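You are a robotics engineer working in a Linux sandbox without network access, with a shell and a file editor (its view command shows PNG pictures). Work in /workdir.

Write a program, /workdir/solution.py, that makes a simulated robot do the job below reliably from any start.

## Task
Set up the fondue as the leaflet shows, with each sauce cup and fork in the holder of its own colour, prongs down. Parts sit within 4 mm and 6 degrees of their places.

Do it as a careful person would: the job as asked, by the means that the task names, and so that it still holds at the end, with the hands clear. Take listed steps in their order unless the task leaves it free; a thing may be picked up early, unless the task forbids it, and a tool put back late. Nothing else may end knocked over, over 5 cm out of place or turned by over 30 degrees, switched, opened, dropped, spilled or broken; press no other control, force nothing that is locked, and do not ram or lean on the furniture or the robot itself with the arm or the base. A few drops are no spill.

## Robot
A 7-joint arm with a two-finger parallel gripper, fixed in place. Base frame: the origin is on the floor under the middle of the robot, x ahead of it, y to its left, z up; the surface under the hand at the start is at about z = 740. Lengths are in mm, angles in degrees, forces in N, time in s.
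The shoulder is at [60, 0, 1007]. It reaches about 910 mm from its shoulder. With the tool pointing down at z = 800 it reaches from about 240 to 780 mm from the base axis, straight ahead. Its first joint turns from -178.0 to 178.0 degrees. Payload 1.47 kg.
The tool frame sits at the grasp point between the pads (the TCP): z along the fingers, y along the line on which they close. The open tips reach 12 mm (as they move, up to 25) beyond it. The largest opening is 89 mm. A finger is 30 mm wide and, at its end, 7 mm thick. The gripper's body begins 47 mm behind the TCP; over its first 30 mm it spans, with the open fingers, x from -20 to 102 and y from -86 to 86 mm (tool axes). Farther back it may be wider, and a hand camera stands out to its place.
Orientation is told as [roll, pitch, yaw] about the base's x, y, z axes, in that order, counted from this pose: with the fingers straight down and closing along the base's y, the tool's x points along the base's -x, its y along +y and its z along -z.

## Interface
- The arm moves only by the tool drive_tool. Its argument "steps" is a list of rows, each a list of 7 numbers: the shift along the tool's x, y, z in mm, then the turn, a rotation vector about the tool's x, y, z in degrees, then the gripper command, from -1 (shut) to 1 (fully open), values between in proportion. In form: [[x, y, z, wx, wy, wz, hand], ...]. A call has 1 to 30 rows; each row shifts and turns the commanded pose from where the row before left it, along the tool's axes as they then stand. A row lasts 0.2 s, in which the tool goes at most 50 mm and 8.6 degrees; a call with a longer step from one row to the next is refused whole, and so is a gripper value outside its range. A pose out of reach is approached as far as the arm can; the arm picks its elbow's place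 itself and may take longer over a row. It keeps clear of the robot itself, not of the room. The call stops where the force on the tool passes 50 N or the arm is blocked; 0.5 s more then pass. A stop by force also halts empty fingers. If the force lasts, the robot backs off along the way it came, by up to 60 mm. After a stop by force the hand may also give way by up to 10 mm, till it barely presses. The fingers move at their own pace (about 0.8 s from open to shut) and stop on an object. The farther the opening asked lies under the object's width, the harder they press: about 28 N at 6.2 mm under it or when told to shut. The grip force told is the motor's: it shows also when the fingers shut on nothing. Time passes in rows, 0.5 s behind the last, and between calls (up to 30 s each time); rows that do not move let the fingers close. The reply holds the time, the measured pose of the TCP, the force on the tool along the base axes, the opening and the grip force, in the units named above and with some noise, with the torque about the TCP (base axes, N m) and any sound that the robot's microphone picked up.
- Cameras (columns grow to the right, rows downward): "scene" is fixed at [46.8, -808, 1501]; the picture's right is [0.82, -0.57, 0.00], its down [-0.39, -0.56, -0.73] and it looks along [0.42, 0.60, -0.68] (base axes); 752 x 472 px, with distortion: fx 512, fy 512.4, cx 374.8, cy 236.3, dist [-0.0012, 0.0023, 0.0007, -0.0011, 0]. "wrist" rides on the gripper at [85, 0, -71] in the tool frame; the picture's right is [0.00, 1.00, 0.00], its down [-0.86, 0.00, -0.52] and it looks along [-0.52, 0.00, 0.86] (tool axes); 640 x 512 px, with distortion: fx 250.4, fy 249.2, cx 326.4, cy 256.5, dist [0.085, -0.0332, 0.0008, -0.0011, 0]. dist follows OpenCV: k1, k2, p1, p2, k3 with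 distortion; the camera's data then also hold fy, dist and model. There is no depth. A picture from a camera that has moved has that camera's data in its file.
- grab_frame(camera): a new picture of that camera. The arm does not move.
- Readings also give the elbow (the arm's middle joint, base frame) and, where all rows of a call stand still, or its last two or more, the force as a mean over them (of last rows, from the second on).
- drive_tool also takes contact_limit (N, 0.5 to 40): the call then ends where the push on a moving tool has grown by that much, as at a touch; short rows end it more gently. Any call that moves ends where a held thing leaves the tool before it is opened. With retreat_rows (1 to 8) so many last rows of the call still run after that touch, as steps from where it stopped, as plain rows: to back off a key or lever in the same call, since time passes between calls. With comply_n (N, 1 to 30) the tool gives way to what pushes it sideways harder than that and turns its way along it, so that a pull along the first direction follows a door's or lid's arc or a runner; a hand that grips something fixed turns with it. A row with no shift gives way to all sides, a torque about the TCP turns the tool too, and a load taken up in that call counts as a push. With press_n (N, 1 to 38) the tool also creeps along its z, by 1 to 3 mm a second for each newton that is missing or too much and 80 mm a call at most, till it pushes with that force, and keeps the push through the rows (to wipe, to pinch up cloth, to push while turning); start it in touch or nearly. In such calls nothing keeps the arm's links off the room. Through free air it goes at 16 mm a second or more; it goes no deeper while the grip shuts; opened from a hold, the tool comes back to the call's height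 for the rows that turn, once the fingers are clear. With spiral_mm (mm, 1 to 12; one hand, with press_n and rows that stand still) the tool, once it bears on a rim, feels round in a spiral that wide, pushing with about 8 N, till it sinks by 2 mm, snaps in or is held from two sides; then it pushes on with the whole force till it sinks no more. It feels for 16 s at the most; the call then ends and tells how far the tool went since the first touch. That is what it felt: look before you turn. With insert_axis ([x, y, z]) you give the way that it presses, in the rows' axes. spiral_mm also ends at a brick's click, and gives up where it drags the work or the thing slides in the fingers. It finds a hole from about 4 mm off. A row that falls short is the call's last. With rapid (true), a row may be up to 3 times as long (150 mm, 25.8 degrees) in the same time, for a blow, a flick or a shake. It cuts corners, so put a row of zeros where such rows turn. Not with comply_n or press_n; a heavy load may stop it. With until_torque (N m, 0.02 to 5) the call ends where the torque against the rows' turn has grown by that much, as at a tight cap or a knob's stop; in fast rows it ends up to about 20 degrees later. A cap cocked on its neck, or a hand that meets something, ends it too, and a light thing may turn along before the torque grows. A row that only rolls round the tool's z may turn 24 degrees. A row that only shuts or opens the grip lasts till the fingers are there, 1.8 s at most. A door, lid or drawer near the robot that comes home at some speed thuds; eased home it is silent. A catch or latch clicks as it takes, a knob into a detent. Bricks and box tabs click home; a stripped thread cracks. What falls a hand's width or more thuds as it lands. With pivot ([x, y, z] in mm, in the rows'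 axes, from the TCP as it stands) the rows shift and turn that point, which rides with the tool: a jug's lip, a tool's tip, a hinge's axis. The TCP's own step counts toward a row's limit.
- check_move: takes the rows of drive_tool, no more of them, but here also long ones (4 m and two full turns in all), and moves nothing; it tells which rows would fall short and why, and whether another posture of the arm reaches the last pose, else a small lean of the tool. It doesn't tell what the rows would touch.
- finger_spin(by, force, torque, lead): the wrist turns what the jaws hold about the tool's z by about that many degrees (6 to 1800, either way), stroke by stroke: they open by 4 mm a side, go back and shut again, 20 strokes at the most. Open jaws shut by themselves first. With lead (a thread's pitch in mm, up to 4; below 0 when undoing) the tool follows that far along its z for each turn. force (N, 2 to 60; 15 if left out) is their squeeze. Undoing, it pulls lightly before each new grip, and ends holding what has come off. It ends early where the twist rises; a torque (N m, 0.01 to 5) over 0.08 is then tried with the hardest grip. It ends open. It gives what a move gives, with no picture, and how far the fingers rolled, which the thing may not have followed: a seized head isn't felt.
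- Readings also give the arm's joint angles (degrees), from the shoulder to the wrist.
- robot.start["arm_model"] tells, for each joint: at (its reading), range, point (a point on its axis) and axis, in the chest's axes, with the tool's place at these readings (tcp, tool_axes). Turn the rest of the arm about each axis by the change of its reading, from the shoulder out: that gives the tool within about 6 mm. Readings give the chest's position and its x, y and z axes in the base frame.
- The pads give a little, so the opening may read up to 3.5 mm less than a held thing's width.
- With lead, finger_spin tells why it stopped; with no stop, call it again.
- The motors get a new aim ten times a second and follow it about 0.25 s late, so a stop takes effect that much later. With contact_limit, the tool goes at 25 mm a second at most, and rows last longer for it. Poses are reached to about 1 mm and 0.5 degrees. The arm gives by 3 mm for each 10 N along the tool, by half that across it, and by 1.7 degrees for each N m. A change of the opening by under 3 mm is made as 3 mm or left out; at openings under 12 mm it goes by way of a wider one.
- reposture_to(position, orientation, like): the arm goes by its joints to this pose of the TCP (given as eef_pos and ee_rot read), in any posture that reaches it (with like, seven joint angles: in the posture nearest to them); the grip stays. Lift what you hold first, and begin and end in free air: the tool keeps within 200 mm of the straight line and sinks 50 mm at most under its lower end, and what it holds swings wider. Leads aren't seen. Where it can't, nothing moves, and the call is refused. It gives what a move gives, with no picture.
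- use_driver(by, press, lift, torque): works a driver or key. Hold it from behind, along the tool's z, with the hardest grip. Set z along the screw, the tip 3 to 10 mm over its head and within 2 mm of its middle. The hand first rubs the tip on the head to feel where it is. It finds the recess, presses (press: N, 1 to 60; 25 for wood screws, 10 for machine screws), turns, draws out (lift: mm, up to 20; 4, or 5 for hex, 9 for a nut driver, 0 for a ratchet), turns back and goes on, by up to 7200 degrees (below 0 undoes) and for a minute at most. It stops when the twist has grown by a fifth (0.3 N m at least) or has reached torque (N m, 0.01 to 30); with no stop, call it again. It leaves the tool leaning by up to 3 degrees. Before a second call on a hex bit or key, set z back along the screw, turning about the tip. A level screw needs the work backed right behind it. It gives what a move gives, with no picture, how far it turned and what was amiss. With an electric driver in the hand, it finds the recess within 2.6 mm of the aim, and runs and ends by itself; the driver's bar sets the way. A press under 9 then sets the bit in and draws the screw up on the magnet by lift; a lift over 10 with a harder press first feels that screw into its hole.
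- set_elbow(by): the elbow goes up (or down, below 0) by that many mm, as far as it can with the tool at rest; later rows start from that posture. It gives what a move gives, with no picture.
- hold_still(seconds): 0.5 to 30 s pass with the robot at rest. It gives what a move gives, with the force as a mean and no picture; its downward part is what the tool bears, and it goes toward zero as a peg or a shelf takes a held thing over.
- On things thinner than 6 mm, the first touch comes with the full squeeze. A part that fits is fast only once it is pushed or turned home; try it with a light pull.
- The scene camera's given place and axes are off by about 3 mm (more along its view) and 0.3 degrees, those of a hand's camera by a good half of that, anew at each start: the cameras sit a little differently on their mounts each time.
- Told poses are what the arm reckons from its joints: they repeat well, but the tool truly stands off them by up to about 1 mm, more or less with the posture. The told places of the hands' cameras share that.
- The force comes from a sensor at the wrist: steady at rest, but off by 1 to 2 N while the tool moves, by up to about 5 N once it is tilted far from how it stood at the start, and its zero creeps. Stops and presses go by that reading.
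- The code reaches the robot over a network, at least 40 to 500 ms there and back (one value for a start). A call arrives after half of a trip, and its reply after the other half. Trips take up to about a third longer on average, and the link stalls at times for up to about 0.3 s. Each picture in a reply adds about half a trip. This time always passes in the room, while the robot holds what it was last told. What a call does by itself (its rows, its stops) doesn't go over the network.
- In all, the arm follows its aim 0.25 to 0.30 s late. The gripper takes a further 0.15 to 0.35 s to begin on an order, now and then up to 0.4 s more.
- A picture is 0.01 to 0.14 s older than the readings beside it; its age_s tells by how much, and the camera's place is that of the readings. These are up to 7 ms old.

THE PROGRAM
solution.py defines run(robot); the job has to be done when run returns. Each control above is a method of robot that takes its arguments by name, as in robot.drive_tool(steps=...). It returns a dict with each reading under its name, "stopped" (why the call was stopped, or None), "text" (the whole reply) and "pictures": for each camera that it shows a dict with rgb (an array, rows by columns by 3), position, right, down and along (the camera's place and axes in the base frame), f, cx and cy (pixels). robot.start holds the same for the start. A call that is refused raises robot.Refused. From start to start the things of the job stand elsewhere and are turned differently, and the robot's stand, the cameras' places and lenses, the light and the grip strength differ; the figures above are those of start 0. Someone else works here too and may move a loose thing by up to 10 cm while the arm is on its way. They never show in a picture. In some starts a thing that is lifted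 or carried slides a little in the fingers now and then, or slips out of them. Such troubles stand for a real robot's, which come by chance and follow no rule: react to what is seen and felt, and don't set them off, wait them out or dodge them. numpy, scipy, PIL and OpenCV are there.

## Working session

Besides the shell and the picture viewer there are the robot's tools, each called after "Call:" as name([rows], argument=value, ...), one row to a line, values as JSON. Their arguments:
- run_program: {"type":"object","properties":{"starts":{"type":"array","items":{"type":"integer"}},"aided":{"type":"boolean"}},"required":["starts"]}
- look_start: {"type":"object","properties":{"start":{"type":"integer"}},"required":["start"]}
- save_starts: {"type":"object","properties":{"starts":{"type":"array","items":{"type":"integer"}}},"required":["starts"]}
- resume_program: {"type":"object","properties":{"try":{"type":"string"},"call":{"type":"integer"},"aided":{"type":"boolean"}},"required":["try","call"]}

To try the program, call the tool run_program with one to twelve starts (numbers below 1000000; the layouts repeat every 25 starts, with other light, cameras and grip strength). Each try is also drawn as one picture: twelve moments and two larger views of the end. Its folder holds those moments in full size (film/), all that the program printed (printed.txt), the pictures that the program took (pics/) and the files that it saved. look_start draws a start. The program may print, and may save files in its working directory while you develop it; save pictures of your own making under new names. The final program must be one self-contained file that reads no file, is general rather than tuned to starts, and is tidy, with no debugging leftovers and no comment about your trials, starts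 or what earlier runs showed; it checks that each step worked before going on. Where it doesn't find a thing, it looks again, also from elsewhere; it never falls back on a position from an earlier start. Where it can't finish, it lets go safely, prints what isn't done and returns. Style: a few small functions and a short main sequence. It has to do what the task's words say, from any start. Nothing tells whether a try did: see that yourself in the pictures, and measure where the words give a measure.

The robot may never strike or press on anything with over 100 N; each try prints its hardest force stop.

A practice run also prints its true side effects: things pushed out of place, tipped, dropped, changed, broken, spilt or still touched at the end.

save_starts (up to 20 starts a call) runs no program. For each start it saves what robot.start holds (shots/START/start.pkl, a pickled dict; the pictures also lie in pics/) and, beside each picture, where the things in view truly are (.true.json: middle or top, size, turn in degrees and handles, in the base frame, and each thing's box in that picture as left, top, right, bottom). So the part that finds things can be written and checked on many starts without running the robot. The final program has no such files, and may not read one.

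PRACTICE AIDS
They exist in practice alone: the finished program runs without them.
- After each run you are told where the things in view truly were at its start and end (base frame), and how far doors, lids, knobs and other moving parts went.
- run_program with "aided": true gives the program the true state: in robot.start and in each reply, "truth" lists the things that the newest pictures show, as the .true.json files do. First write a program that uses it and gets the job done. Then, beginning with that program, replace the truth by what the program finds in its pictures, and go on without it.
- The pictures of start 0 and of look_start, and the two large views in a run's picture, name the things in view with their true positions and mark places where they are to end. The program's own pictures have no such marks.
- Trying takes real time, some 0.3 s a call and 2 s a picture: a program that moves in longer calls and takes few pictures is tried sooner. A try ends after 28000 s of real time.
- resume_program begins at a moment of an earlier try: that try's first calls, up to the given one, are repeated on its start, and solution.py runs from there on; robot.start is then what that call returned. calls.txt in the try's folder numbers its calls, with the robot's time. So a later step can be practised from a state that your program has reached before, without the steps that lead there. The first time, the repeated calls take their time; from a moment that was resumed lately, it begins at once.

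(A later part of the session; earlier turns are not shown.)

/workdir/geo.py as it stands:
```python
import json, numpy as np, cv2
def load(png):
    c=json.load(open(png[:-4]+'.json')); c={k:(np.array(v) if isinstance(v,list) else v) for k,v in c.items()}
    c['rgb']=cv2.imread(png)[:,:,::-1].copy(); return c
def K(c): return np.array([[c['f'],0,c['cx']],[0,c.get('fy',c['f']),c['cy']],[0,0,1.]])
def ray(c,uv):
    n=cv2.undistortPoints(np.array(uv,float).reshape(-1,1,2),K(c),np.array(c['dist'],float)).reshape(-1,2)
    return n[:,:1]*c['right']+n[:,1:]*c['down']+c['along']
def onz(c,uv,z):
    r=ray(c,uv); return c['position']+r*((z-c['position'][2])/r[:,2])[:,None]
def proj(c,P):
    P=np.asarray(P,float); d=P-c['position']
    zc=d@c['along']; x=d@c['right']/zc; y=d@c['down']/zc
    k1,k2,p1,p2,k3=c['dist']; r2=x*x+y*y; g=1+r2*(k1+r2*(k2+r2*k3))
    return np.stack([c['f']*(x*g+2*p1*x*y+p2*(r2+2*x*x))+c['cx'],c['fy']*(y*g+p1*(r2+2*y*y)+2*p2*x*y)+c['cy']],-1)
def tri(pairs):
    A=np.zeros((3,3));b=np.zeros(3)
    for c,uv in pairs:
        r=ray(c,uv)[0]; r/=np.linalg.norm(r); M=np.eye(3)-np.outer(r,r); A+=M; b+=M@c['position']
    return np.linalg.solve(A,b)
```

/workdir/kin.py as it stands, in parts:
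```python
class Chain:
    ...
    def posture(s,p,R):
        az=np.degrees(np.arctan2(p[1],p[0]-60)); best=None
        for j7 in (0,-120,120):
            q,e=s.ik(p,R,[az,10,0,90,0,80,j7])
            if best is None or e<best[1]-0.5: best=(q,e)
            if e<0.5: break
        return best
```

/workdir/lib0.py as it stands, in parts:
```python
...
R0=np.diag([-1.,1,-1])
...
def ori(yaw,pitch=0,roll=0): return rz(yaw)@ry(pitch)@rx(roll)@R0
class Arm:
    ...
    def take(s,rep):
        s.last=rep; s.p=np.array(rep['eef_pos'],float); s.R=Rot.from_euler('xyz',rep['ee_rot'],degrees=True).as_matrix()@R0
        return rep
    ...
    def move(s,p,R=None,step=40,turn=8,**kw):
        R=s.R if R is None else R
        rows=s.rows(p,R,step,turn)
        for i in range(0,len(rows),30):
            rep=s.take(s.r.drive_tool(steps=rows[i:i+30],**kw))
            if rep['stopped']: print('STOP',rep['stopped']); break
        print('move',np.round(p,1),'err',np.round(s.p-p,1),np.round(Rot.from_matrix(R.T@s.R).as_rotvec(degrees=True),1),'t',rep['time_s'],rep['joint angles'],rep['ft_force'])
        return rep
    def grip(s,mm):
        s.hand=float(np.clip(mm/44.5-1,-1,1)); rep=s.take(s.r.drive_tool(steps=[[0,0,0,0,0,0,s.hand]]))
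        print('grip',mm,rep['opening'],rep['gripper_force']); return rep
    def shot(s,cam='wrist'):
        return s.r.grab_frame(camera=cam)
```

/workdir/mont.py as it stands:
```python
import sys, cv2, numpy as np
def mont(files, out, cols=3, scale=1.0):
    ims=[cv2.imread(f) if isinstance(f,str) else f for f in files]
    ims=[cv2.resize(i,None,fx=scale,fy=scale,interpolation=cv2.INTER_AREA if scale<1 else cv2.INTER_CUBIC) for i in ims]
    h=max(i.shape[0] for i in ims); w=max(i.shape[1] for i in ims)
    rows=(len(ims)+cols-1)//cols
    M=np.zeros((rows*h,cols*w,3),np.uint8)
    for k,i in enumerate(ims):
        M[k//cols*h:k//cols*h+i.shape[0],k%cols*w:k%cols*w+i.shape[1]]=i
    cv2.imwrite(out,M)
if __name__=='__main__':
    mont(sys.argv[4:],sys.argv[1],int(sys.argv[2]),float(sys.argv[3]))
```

```bash
cd /workdir; cut -c1-170 runs/005_start0/printed.txt | awk 'NR<=19 || /SHOT/{print (NR<=19?$0:prev)} {prev=$0}'; ls runs/005_start0/pics/*.png | wc -l; python3 mont.py v/a.png 3 0.85 $(ls runs/005_start0/pics/*wrist.png | tail -n +2)
```

```text
jump [ 0.4 -0.5 -0.8] [-0.1 -0.1 -0. ] 3.5 [-5.2, -11.0, -0.7, 115.1, -0.2, 75.9, -5.9] [ -6. -11.   0. 115.   0.  76.  -6.] None
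[0, 0, 0] [480.3, -44.3, 1049.6] [0.1, 0.0, -179.9] 4.5
[0, 0, 0] [480.3, -44.2, 1049.5] [0.1, 0.0, -179.9] 5.4
[0.3, 0, 0] [480.3, -44.2, 1049.6] [0.1, 0.0, -179.9] 6.3
[0.3, 0, 0] [480.3, -44.3, 1049.6] [0.1, 0.0, -179.9] 7.3
[0.3, 0, 0] [480.3, -44.2, 1049.6] [0.1, 0.0, -179.9] 8.2
[0.3, 0, 0] [481.7, -43.8, 1049.5] [0.1, 0.0, -179.9] 9.1
[0, 0.5, 0] [481.7, -43.9, 1049.6] [0.1, 0.0, -179.9] 10.1
[0, 0.5, 0] [481.1, -44.8, 1049.6] [0.1, 0.0, -179.9] 11.0
[0, 0.5, 0] [481.2, -44.7, 1049.6] [0.1, 0.0, -179.9] 11.9
[0, 0, 0.5] [481.2, -44.7, 1049.6] [0.1, 0.0, -179.9] 12.9
[0, 0, 0.5] [481.2, -44.7, 1049.6] [0.1, 0.0, -179.9] 13.8
[0, 0, 0.5] [482.0, -45.3, 1048.5] [0.1, 0.0, -179.9] 14.7
[-1, 0, 0] [480.3, -45.8, 1048.7] [0.1, 0.0, -179.9] 15.7
[-1, 0, 0] [479.3, -45.2, 1048.5] [0.1, 0.0, -179.8] 16.8
[0, -2, 0] [479.3, -43.2, 1048.6] [0.1, 0.0, -179.9] 17.7
[0, 0, 0] [479.3, -43.4, 1048.6] [0.1, 0.0, -179.9] 18.6
[479.3, -43.4, 1048.6] [0.1, 0.0, -179.9] 20.3
move [ 479.3  -43.4 1048.6] err [0. 0. 0.] [0. 0. 0.] t 21.3 [-5.1, -11.2, -0.6, 115.5, -0.3, 75.7, -5.8] [-0.2, 0.1, 0.1]
move [514.  -44.  915.3] err [ 0.2  0.  -0. ] [ 0.  -0.1 -0.1] t 23.7 [-4.6, -7.8, -1.4, 139.4, 2.4, 33.6, -7.9] [-0.5, 0.2, -0.4]
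move [540.6 -78.6 907.8] err [0.2 0.4 0.2] [ 0.1 -0.2 -0.2] t 27.9 [-8.0, 7.0, -1.4, 118.6, 0.4, 54.4, 35.2] [0.1, 0.0, 0.2]
move [506.  -52.  915.3] err [ 0.1  0.9 -0. ] [-0.3  0.1  0.2] t 31.9 [-2.3, -0.2, 2.2, 127.0, -18.6, 54.9, 101.1] [-0.2, -0.3, 0.2]
move [471.4 -78.6 907.8] err [-0.3 -0.1  0.9] [-0.  -0.1 -0.1] t 36.1 [-7.7, -5.5, -3.1, 133.2, -0.3, 52.3, 124.4] [0.6, -0.3, 0.3]
move [522.6 -37.9 934.2] err [ 0.3  0.5 -0.9] [-0.3  0.2 -0.2] t 40.1 [-1.4, 20.1, 1.3, 95.3, -8.6, 88.6, 161.8] [0.0, -0.6, -0.1]
move [506.  -10.1 892. ] err [ 0.6  0.1 -0.3] [0.3 0.1 0.3] t 44.8 [4.0, 5.7, 7.8, 125.7, -35.4, 60.5, 123.2] [0.1, -0.1, 0.1]
move [555.  -44.  907.8] err [0.4 0.3 0.3] [-0.1 -0.1  0.3] t 50.1 [-5.4, 8.8, 0.4, 116.3, -0.2, 55.0, -4.6] [0.2, -0.2, 0.5]
move [501.8 -48.2 915.4] err [ 0.3 -0.  -0.1] [ 0.4 -0.2  0. ] t 54.5 [-6.8, -7.2, -5.3, 137.6, 24.6, 41.6, -74.6] [-0.2, -0.2, 0.3]
move [506.  -36.  915.3] err [ 0.5 -0.3 -0.2] [ 0.1 -0.2  0.1] t 58.7 [-4.7, 1.5, -6.4, 124.4, 17.3, 58.3, -110.7] [0.8, -0.2, 0.6]
move [471.4  -9.4 907.8] err [-0.7 -0.6  0.4] [0.1 0.  0.2] t 63.0 [0.4, -6.9, -1.7, 134.7, -0.3, 52.2, -135.9] [0.1, -0.2, 0.1]
move [506.   25.6 942.1] err [-0.1 -1.4 -0. ] [-0.1  0.2  0. ] t 67.1 [0.5, -2.8, 2.5, 124.4, 0.3, 58.3, -87.2] [0.1, -0.1, 0.1]
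move [ 516.6  -40.2 1003.8] err [ 0.4  0.5 -0.4] [-0.  -0.2 -0.2] t 72.0 [-11.4, -15.5, 2.7, 132.8, 14.1, 45.9, -37.2] [-0.2, 0.2, 0.0]
17
```

View /workdir/v/a.png

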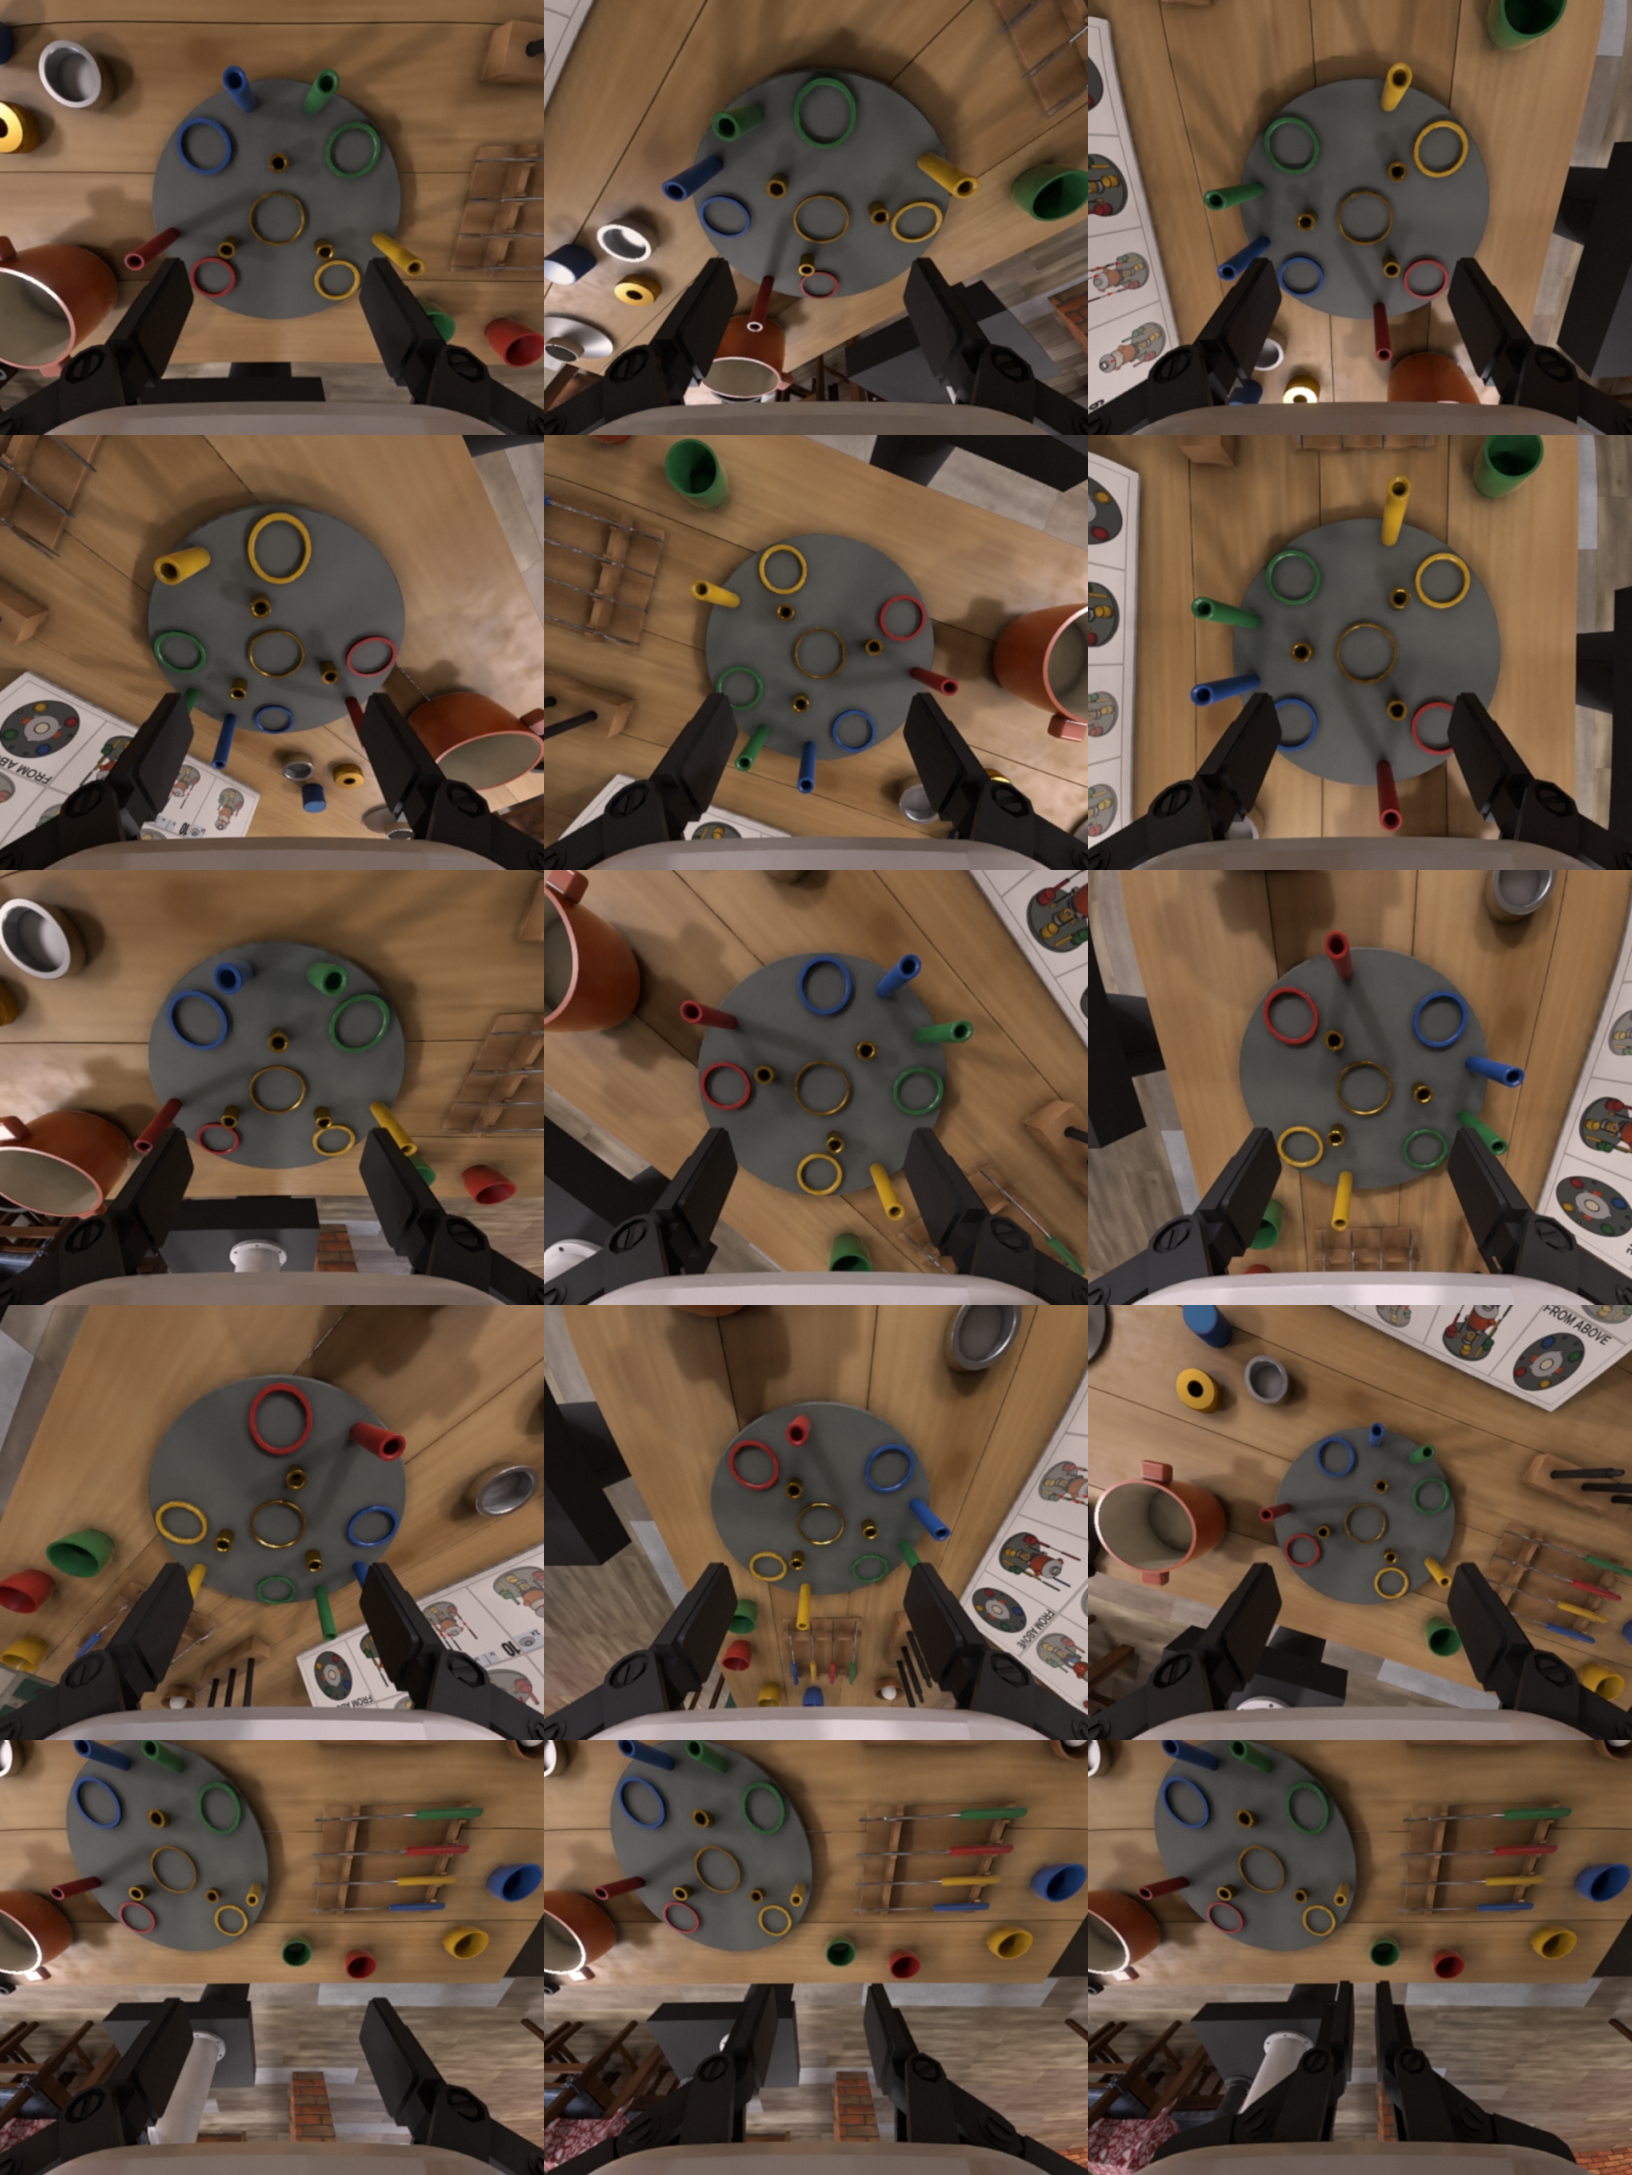

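```bash
cd /workdir; cat >> geo.py <<'E'
def ortho(c,centre,yaw,half,res,z=None):
    a=np.radians(yaw); u=np.array([np.cos(a),np.sin(a),0]); v=np.array([-np.sin(a),np.cos(a),0])
    g=np.arange(half,-half-1e-6,-res); U,V=np.meshgrid(g,g,indexing='ij')
    m=proj(c,np.array(centre,float)+U[...,None]*u+V[...,None]*v).astype(np.float32)
    return cv2.remap(c['rgb'][:,:,::-1],m[...,0],m[...,1],cv2.INTER_CUBIC)
E
python3 - <<'E'
from geo import *
from mont import mont
import glob
fs=sorted(glob.glob('runs/005_start0/pics/*wrist.png'))[1:13]
C=[load(f) for f in fs]
out=[]
for z in (754,758,772,828):
    out.append(np.median([ortho(c,[506,-44,z],-1,160,0.4) for c in C],0).astype(np.uint8))
mont([np.clip(o*1.6,0,255).astype(np.uint8) for o in out],'v/a.png',2,1)
E
```

```text
(no output)
```

View /workdir/v/a.png

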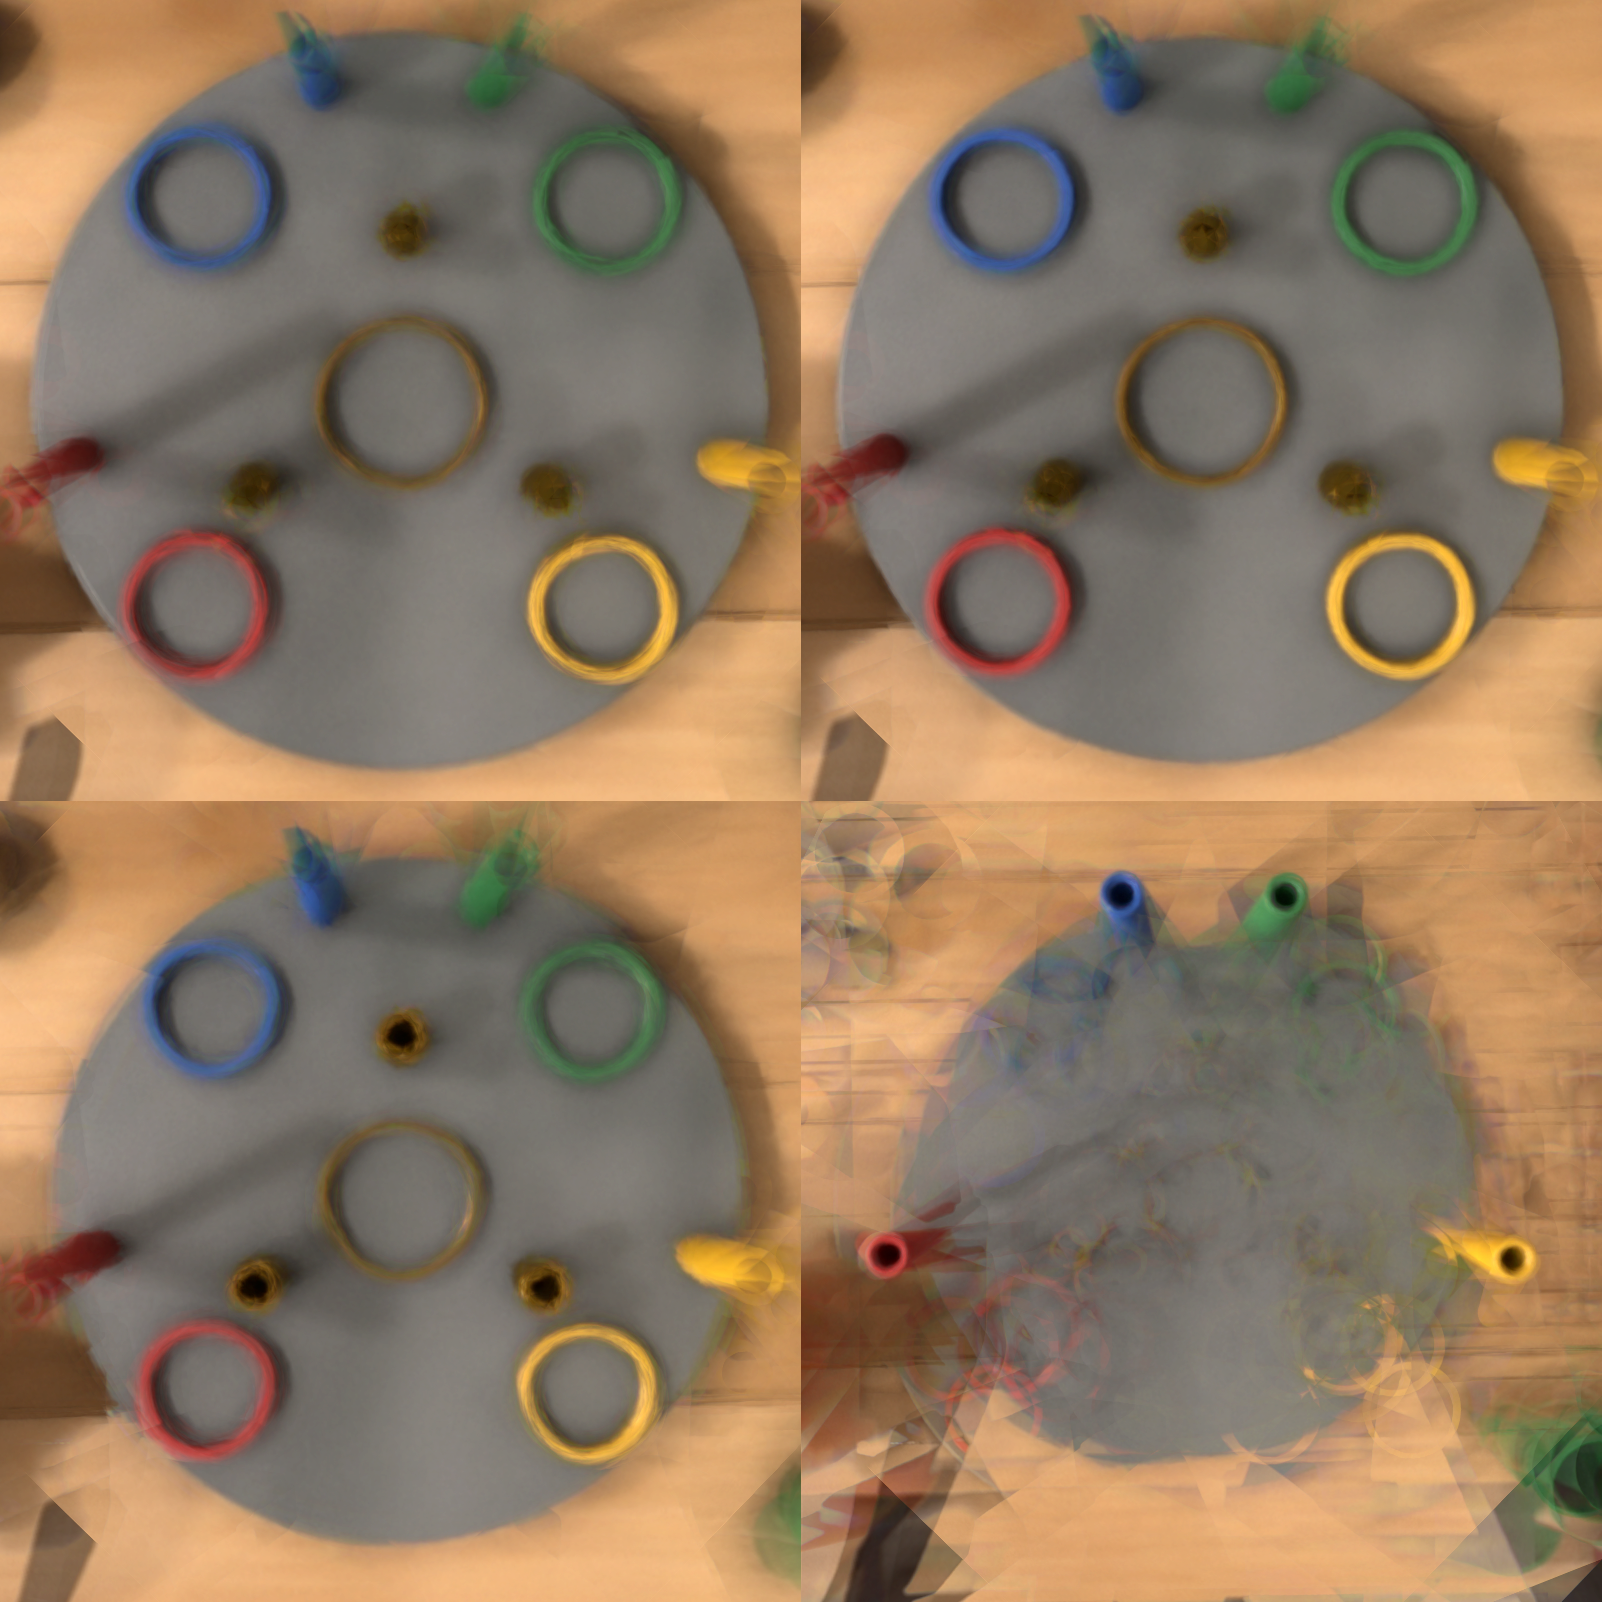

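```bash
cd /workdir; cat > body.py <<'E'
CAM=np.array([85,0,-71.]); LOOK=np.array([-.5152,0,.8571])
def run(robot):
    a=Arm(robot); ch=Chain(robot.start)
    def jump(p,R):
        q,e=ch.posture(np.array(p,float),R)
        r=robot.reposture_to(position=list(map(float,p)),orientation=list(map(float,Rot.from_matrix(R@R0).as_euler('xyz',degrees=True))),like=list(map(float,q)))
        a.take(r)
    def view(t,yaw,pitch,d,name):
        R=ori(yaw,pitch); p=np.array(t)-R@(LOOK*d+CAM)
        a.move([*a.p[:2],max(a.p[2],910)]); a.move([*p[:2],max(p[2],910)],R); a.move(p,R); robot.hold_still(seconds=0.5); a.shot(); print('SHOT',name)
    jump([480,-44,1050],ori(180))
    for yaw,pitch,d in ((90,15,260),(180,15,260),(270,15,260)): view([506,-44,756],yaw,pitch,d,'slab')
    for yaw,pitch,d in ((270,0,190),(225,10,190),(135,0,190),(80,-10,190),(60,20,190)): view([640,210,755],yaw,pitch,d,'burner')
    for yaw,pitch,d in ((90,-20,200),(140,10,200),(220,15,200),(300,-10,200)): view([633,452,760],yaw,pitch,d,'guard')
    for yaw,pitch,d in ((300,-15,170),(200,25,170),(120,0,170)): view([315,415,750],yaw,pitch,d,'ring')
    for yaw,pitch,d in ((100,-15,230),(180,0,230),(240,25,230),(280,-25,270)): view([414,222,785],yaw,pitch,d,'pot')
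    a.move([450,0,950],ori(180))
    for yaw,pitch,d in ((180,0,180),(110,-15,180),(70,20,180),(250,0,180)): view([340,-350,765],yaw,pitch,d,'cups')
    for yaw,pitch,d in ((180,0,170),(150,20,170),(90,-15,180),(60,10,170)): view([480,-367,762],yaw,pitch,d,'forks')
    for yaw,pitch,d in ((30,-20,220),(60,0,200),(90,10,200),(120,10,200)): view([671,-328,810],yaw,pitch,d,'legs')
    p=np.array([290,-470,1080.])
    a.move([450,-400,1050],ori(145))
    a.move(p,ori(145)); a.shot('scene')
    a.move(p,ori(55)); a.shot('scene')
    a.move(p,ori(55,-40)); a.shot('scene')
    a.grip(12); a.shot('scene'); a.grip(50); a.shot('scene'); a.move(p,ori(145,0,-40)); a.shot('scene')
E
cat lib0.py kin.py body.py > solution.py
```

```text
(no output)
```

Call:
run_program(starts=[0])

```text
start 0: the program ran to its end; ended at 232 s after 170 calls; force stops 0; side effects: none; picture: runs/006_start0/film.png
truly, at the start (base frame, mm): soapstone fondue slab middle [506.0, -44.0, 784.0], turned -91.0 degrees; burner cup middle [651.0, 153.0, 749.0], turned 85.0 degrees; fuel tin middle [689.0, 240.0, 756.0], turned -118.0 degrees; burner crown middle [604.0, 240.0, 748.0], turned 52.0 degrees; iron leg middle [671.0, -278.0, 798.0], turned -91.0 degrees; iron leg middle [671.0, -328.0, 798.0], turned -91.0 degrees; iron leg middle [670.0, -378.0, 798.0], turned -91.0 degrees; pot ring middle [315.0, 415.0, 748.0], turned 12.0 degrees; fondue pot middle [414.0, 222.0, 777.0], turned 9.0 degrees; splash guard middle [633.0, 452.0, 756.0], turned -34.0 degrees; green sauce cup middle [366.0, -238.0, 758.0], turned -87.0 degrees; red sauce cup middle [336.0, -362.0, 758.0], turned 55.0 degrees; blue sauce cup middle [487.0, -566.0, 758.0], turned 166.0 degrees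; yellow sauce cup middle [382.0, -539.0, 758.0], turned 25.0 degrees; blue fondue fork middle [447.0, -367.0, 762.0], turned 1.0 degrees; yellow fondue fork middle [489.0, -366.0, 762.0], turned 1.0 degrees
truly, at the end (base frame, mm): soapstone fondue slab middle [506.0, -44.0, 784.0], turned -91.0 degrees; burner cup middle [651.0, 153.0, 749.0], turned 85.0 degrees; fuel tin middle [689.0, 240.0, 756.0], turned -118.0 degrees; burner crown middle [604.0, 240.0, 748.0], turned 52.0 degrees; iron leg middle [671.0, -278.0, 798.0], turned -91.0 degrees; iron leg middle [671.0, -328.0, 798.0], turned -91.0 degrees; iron leg middle [670.0, -378.0, 798.0], turned -91.0 degrees; pot ring middle [315.0, 415.0, 748.0], turned 12.0 degrees; fondue pot middle [414.0, 222.0, 777.0], turned 9.0 degrees; splash guard middle [633.0, 452.0, 756.0], turned -34.0 degrees; green sauce cup middle [366.0, -238.0, 758.0], turned -87.0 degrees; red sauce cup middle [336.0, -362.0, 758.0], turned 55.0 degrees; blue sauce cup middle [487.0, -566.0, 758.0], turned 166.0 degrees; yellow sauce cup middle [382.0, -539.0, 758.0], turned 25.0 degrees; blue fondue fork middle [447.0, -367.0, 762.0], turned 1.0 degrees; yellow fondue fork middle [489.0, -366.0, 762.0], turned 1.0 degrees
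[-0.3 -0.2  0.9] [-0.3  0.1 -0.1] t 190.2 [118.3, -27.4, -152.0, 106.5, -29.2, 51.8, 102.3] [-0.1, 0.2, 0.6]
SHOT forks
move [ 484.9 -358.2  910. ] err [-0.9  0.2 -0.7] [0. 0. 0.] t 192.8 [115.0, -21.6, -147.5, 102.6, -24.9, 60.8, 98.2] [0.0, 0.1, -0.2]
move [ 613.1 -361.4  910.8] err [-0.3 -0.1 -1.1] [0.3 0.1 0.1] t 195.6 [116.9, -39.0, -146.2, 82.3, -2.8, 55.4, 114.5] [0.0, -0.1, 0.4]
move [ 613.1 -361.4  910.8] err [-0.1 -0.4  0.7] [-0.   0.3  0.2] t 196.5 [117.2, -39.3, -146.3, 81.4, -2.9, 56.5, 114.7] [-0.3, 0.1, 0.0]
SHOT legs
move [ 613.  -361.8  911.5] err [0.  0.2 0.2] [-0.1  0.   0. ] t 198.9 [117.2, -39.3, -146.3, 81.4, -2.9, 56.5, 114.7] [-0.3, 0.3, 0.1]
move [ 662.  -343.6  910.4] err [ 0.1  0.  -0. ] [-0.  -0.1 -0.2] t 200.7 [138.2, -56.2, -150.9, 45.7, -24.0, 82.4, 98.6] [-0.4, 0.0, 0.3]
move [ 662.  -343.6  910.4] err [0.3 0.  0.2] [-0.  -0.1 -0.1] t 201.6 [138.2, -56.2, -150.9, 45.6, -24.0, 82.5, 98.6] [0.1, 0.1, 0.2]
SHOT legs
move [ 662.3 -343.6  910.6] err [-0.1  0.   0. ] [0. 0. 0.] t 204.1 [138.2, -56.2, -150.9, 45.6, -24.0, 82.5, 98.6] [0.0, 0.0, 0.1]
move [ 671.  -328.3  912. ] err [0.2 0.1 0.2] [-0.1  0.  -0.1] t 205.6 [137.7, -50.5, -147.7, 58.2, -35.0, 75.0, 77.8] [-0.1, 0.1, 0.1]
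move [ 671.  -328.3  912. ] err [ 0.5  0.2 -0.5] [0.3 0.2 0.1] t 206.5 [137.4, -50.0, -147.7, 59.4, -35.1, 74.1, 78.3] [0.0, 0.4, 0.2]
SHOT legs
move [ 671.5 -328.1  911.5] err [-0.1 -0.2  0.4] [ 0.1  0.  -0. ] t 209.0 [137.4, -49.9, -147.6, 59.4, -35.1, 74.1, 78.3] [-0.2, 0.3, 0.2]
move [ 671.2 -328.3  912. ] err [-0.9 -0.  -0.4] [-0.2  0.1  0. ] t 210.5 [129.7, -48.3, -139.7, 67.0, -38.2, 68.3, 50.4] [0.1, 0.0, 0.3]
move [ 671.2 -328.3  912. ] err [ 0.4 -0.  -0.4] [ 0.3 -0.2  0.2] t 211.4 [129.6, -48.6, -139.5, 66.5, -37.9, 68.3, 50.3] [-0.1, 0.0, 0.5]
SHOT legs
move [ 450 -400 1050] err [ 0.1 -0.1  1.3] [-0.   0.1  0.3] t 215.9 [92.2, -24.3, -124.9, 81.9, -19.9, 83.9, 2.2] [-0.1, 0.1, 0.3]
move [ 290. -470. 1080.] err [ 0.9 -0.4  1. ] [ 0.1 -0.3  0. ] t 217.8 [71.6, -14.4, -127.7, 86.3, -11.4, 85.2, -21.0] [-0.3, -0.1, 0.2]
move [ 290. -470. 1080.] err [-0.3 -0.3 -0.9] [ 0.1  0.1 -0. ] t 221.2 [77.2, -12.0, -135.5, 87.5, -8.5, 83.8, 67.0] [-0.1, 0.2, 0.3]
move [ 290. -470. 1080.] err [0.5 0.  0.7] [-0.1  0.1 -0.2] t 223.6 [77.4, -38.8, -135.7, 58.5, 10.0, 110.6, 65.9] [0.0, 0.0, 0.1]
grip 12 11.5 0.0
grip 50 49.6 0.1
move [ 290. -470. 1080.] err [-0.1 -0.2 -0.2] [-0.1 -0.2 -0.2] t 231.5 [70.3, -45.2, -118.2, 58.7, -1.0, 110.0, -17.5] [0.2, 0.9, 0.1]
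```

```bash
cd /workdir; cut -c1-170 runs/006_start0/printed.txt | awk '/SHOT/{print $2, prev} {prev=$0}' | sed 's/err.*\] t//' | cut -c1-110; F=($(ls runs/006_start0/pics/*wrist.png | tail -n +2)); echo ${F[@]##*/}; python3 - <<'E'
import glob,cv2,numpy as np
from mont import mont
fs=sorted(glob.glob('runs/006_start0/pics/*wrist.png'))[1:]
g=lambda f:np.clip(cv2.imread(f)[90:420,120:530]*1.3,0,255).astype(np.uint8)
mont([g(f) for f in fs[3:19]],'v/a.png',4,1.0)
mont([g(f) for f in fs[19:]],'v/b.png',4,1.0)
fs=sorted(glob.glob('runs/006_start0/pics/*scene.png'))[1:]
mont([np.clip(255*(cv2.imread(f)[60:330,240:520]/255)**0.6,0,255).astype(np.uint8) for f in fs],'v/c.png',3,1.8)
E
```

```text
slab move [506.  -52.  915.3]  8.7 [-10.3, -0.5, 10.0, 127.3, -18.5, 54.3, 100.8] [0.0, 0.1, 0.2]
slab move [514.  -44.  915.3]  15.2 [-3.8, -8.0, -2.2, 139.8, 2.3, 33.4, -7.9] [0.2, -0.2, 0.1]
slab move [506.  -36.  915.3]  21.7 [1.0, 1.3, -12.2, 124.6, 17.5, 58.2, -110.8] [0.0, 0.1, 0.1]
burner move [640.  222.9 846.8]  27.8 [21.4, 36.0, -0.5, 86.7, 0.6, 57.4, -69.3] [0.0, 0.0, 0.0]
burner move [637.7 207.7 847.7]  33.8 [24.3, 29.1, -6.7, 100.7, 11.6, 41.9, -34.3] [0.1, -0.3, -0.1]
burner move [649.1 200.9 846.8]  41.2 [36.1, 38.5, -22.7, 85.8, 16.1, 59.1, 54.4] [0.3, 0.0, 0.0]
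burner move [635.  181.8 843.2]  47.4 [37.6, 33.4, -27.4, 96.9, 30.1, 52.5, 96.3] [0.2, -0.2, 0.6]
burner move [649.7 226.7 845.7]  53.2 [39.2, 61.3, -32.3, 48.1, 15.0, 91.2, 136.3] [0.4, 0.1, 0.2]
guard move [633.  400.7 848.2]  59.2 [42.0, 46.6, -17.5, 73.9, 36.7, 55.6, 101.2] [0.2, -0.2, 0.4]
guard move [633.3 451.8 862. ]  65.8 [41.3, 69.6, -13.5, 20.1, 8.8, 88.3, 86.4] [0.1, -0.1, 0.2]
guard move [626.4 446.5 861.7]  73.5 [36.8, 45.5, 2.0, 73.0, -1.7, 46.6, -0.9] [0.2, -0.2, 0.2]
guard move [615.4 482.5 855.8]  79.2 [39.2, 68.0, 7.5, 21.6, -9.5, 86.9, -43.4] [-0.1, 0.1, 0.2]
ring move [304.1 433.9 821.5]  85.7 [51.3, 23.3, 15.4, 111.3, -21.6, 57.3, -40.3] [-0.3, 0.2, 0.2]
ring move [287.5 405.  818.8]  93.6 [44.7, 7.5, 17.6, 140.4, -55.2, 22.6, 91.7] [0.1, -0.4, 0.1]
ring move [316.3 412.8 824.7]  100.9 [46.2, 15.1, 12.4, 123.8, -5.1, 41.7, 122.0] [0.0, -0.4, 0.0]
pot move [425.3 158.  898.2]  108.4 [25.0, -9.7, -8.4, 140.4, 17.8, 48.8, 85.2] [-0.1, 0.2, -0.1]
pot move [447.5 222.  911.1]  114.7 [31.8, -0.8, -2.2, 127.5, 0.6, 53.0, 29.4] [0.0, 0.0, 0.2]
pot move [402.5 202.1 913.5]  120.5 [47.2, -23.3, -21.4, 156.2, 12.8, 25.1, -44.9] [0.1, 0.2, 0.2]
pot move [393.7 337.1 907.5]  126.6 [54.9, 17.3, -1.3, 104.7, -17.9, 76.4, -39.2] [-0.2, -0.6, 0.0]
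cups move [ 347.7 -350.   848.3]  137.8 [11.0, 14.6, -62.8, 129.7, 18.6, 45.0, -64.2] [0.0, -0.2, 0.2]
cups move [ 349.9 -377.3  843.4]  144.3 [-1.5, 37.7, -62.4, 107.7, 36.4, 74.1, -9.4] [0.1, -0.2, -0.2]
cups move [ 347.3 -330.1  845.9]  151.1 [45.9, 45.0, -87.7, 138.6, 43.3, 40.3, 37.8] [-0.1, 0.1, 0.2]
cups move [ 342.6 -342.7  848.3]  161.7 [78.8, -8.4, -128.9, 131.9, -9.8, 43.4, -113.2] [0.0, 0.0, 0.3]
forks move [ 482.6 -367.   836.7]  168.0 [105.1, -31.5, -140.8, 104.3, -24.9, 53.0, -24.6] [-0.3, -0.1, 0.0]
forks move [ 460.  -355.4  833.1]  175.1 [100.9, -17.6, -144.6, 130.7, -16.6, 16.1, -1.7] [0.0, -0.2, -0.2]
forks move [ 480.  -396.   840.4]  183.1 [111.3, -40.2, -150.9, 85.4, -8.1, 69.3, 49.6] [0.0, -0.1, 0.1]
forks move [ 485.2 -358.   836. ]  190.2 [118.3, -27.4, -152.0, 106.5, -29.2, 51.8, 102.3] [-0.1, 0.2, 0.6]
legs move [ 613.1 -361.4  910.8]  196.5 [117.2, -39.3, -146.3, 81.4, -2.9, 56.5, 114.7] [-0.3, 0.1, 0.0]
legs move [ 662.  -343.6  910.4]  201.6 [138.2, -56.2, -150.9, 45.6, -24.0, 82.5, 98.6] [0.1, 0.1, 0.2]
legs move [ 671.  -328.3  912. ]  206.5 [137.4, -50.0, -147.7, 59.4, -35.1, 74.1, 78.3] [0.0, 0.4, 0.2]
legs move [ 671.2 -328.3  912. ]  211.4 [129.6, -48.6, -139.5, 66.5, -37.9, 68.3, 50.3] [-0.1, 0.0, 0.5]
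007_wrist.png 013_wrist.png 019_wrist.png 025_wrist.png 031_wrist.png 037_wrist.png 043_wrist.png 049_wrist.png 055_wrist.png 061_wrist.png 067_wrist.png 073_wrist.png 079_wrist.png 085_wrist.png 091_wrist.png 097_wrist.png 103_wrist.png 109_wrist.png 115_wrist.png 122_wrist.png 128_wrist.png 134_wrist.png 140_wrist.png 145_wrist.png 151_wrist.png 157_wrist.png 163_wrist.png 168_wrist.png 174_wrist.png 179_wrist.png 185_wrist.png
```

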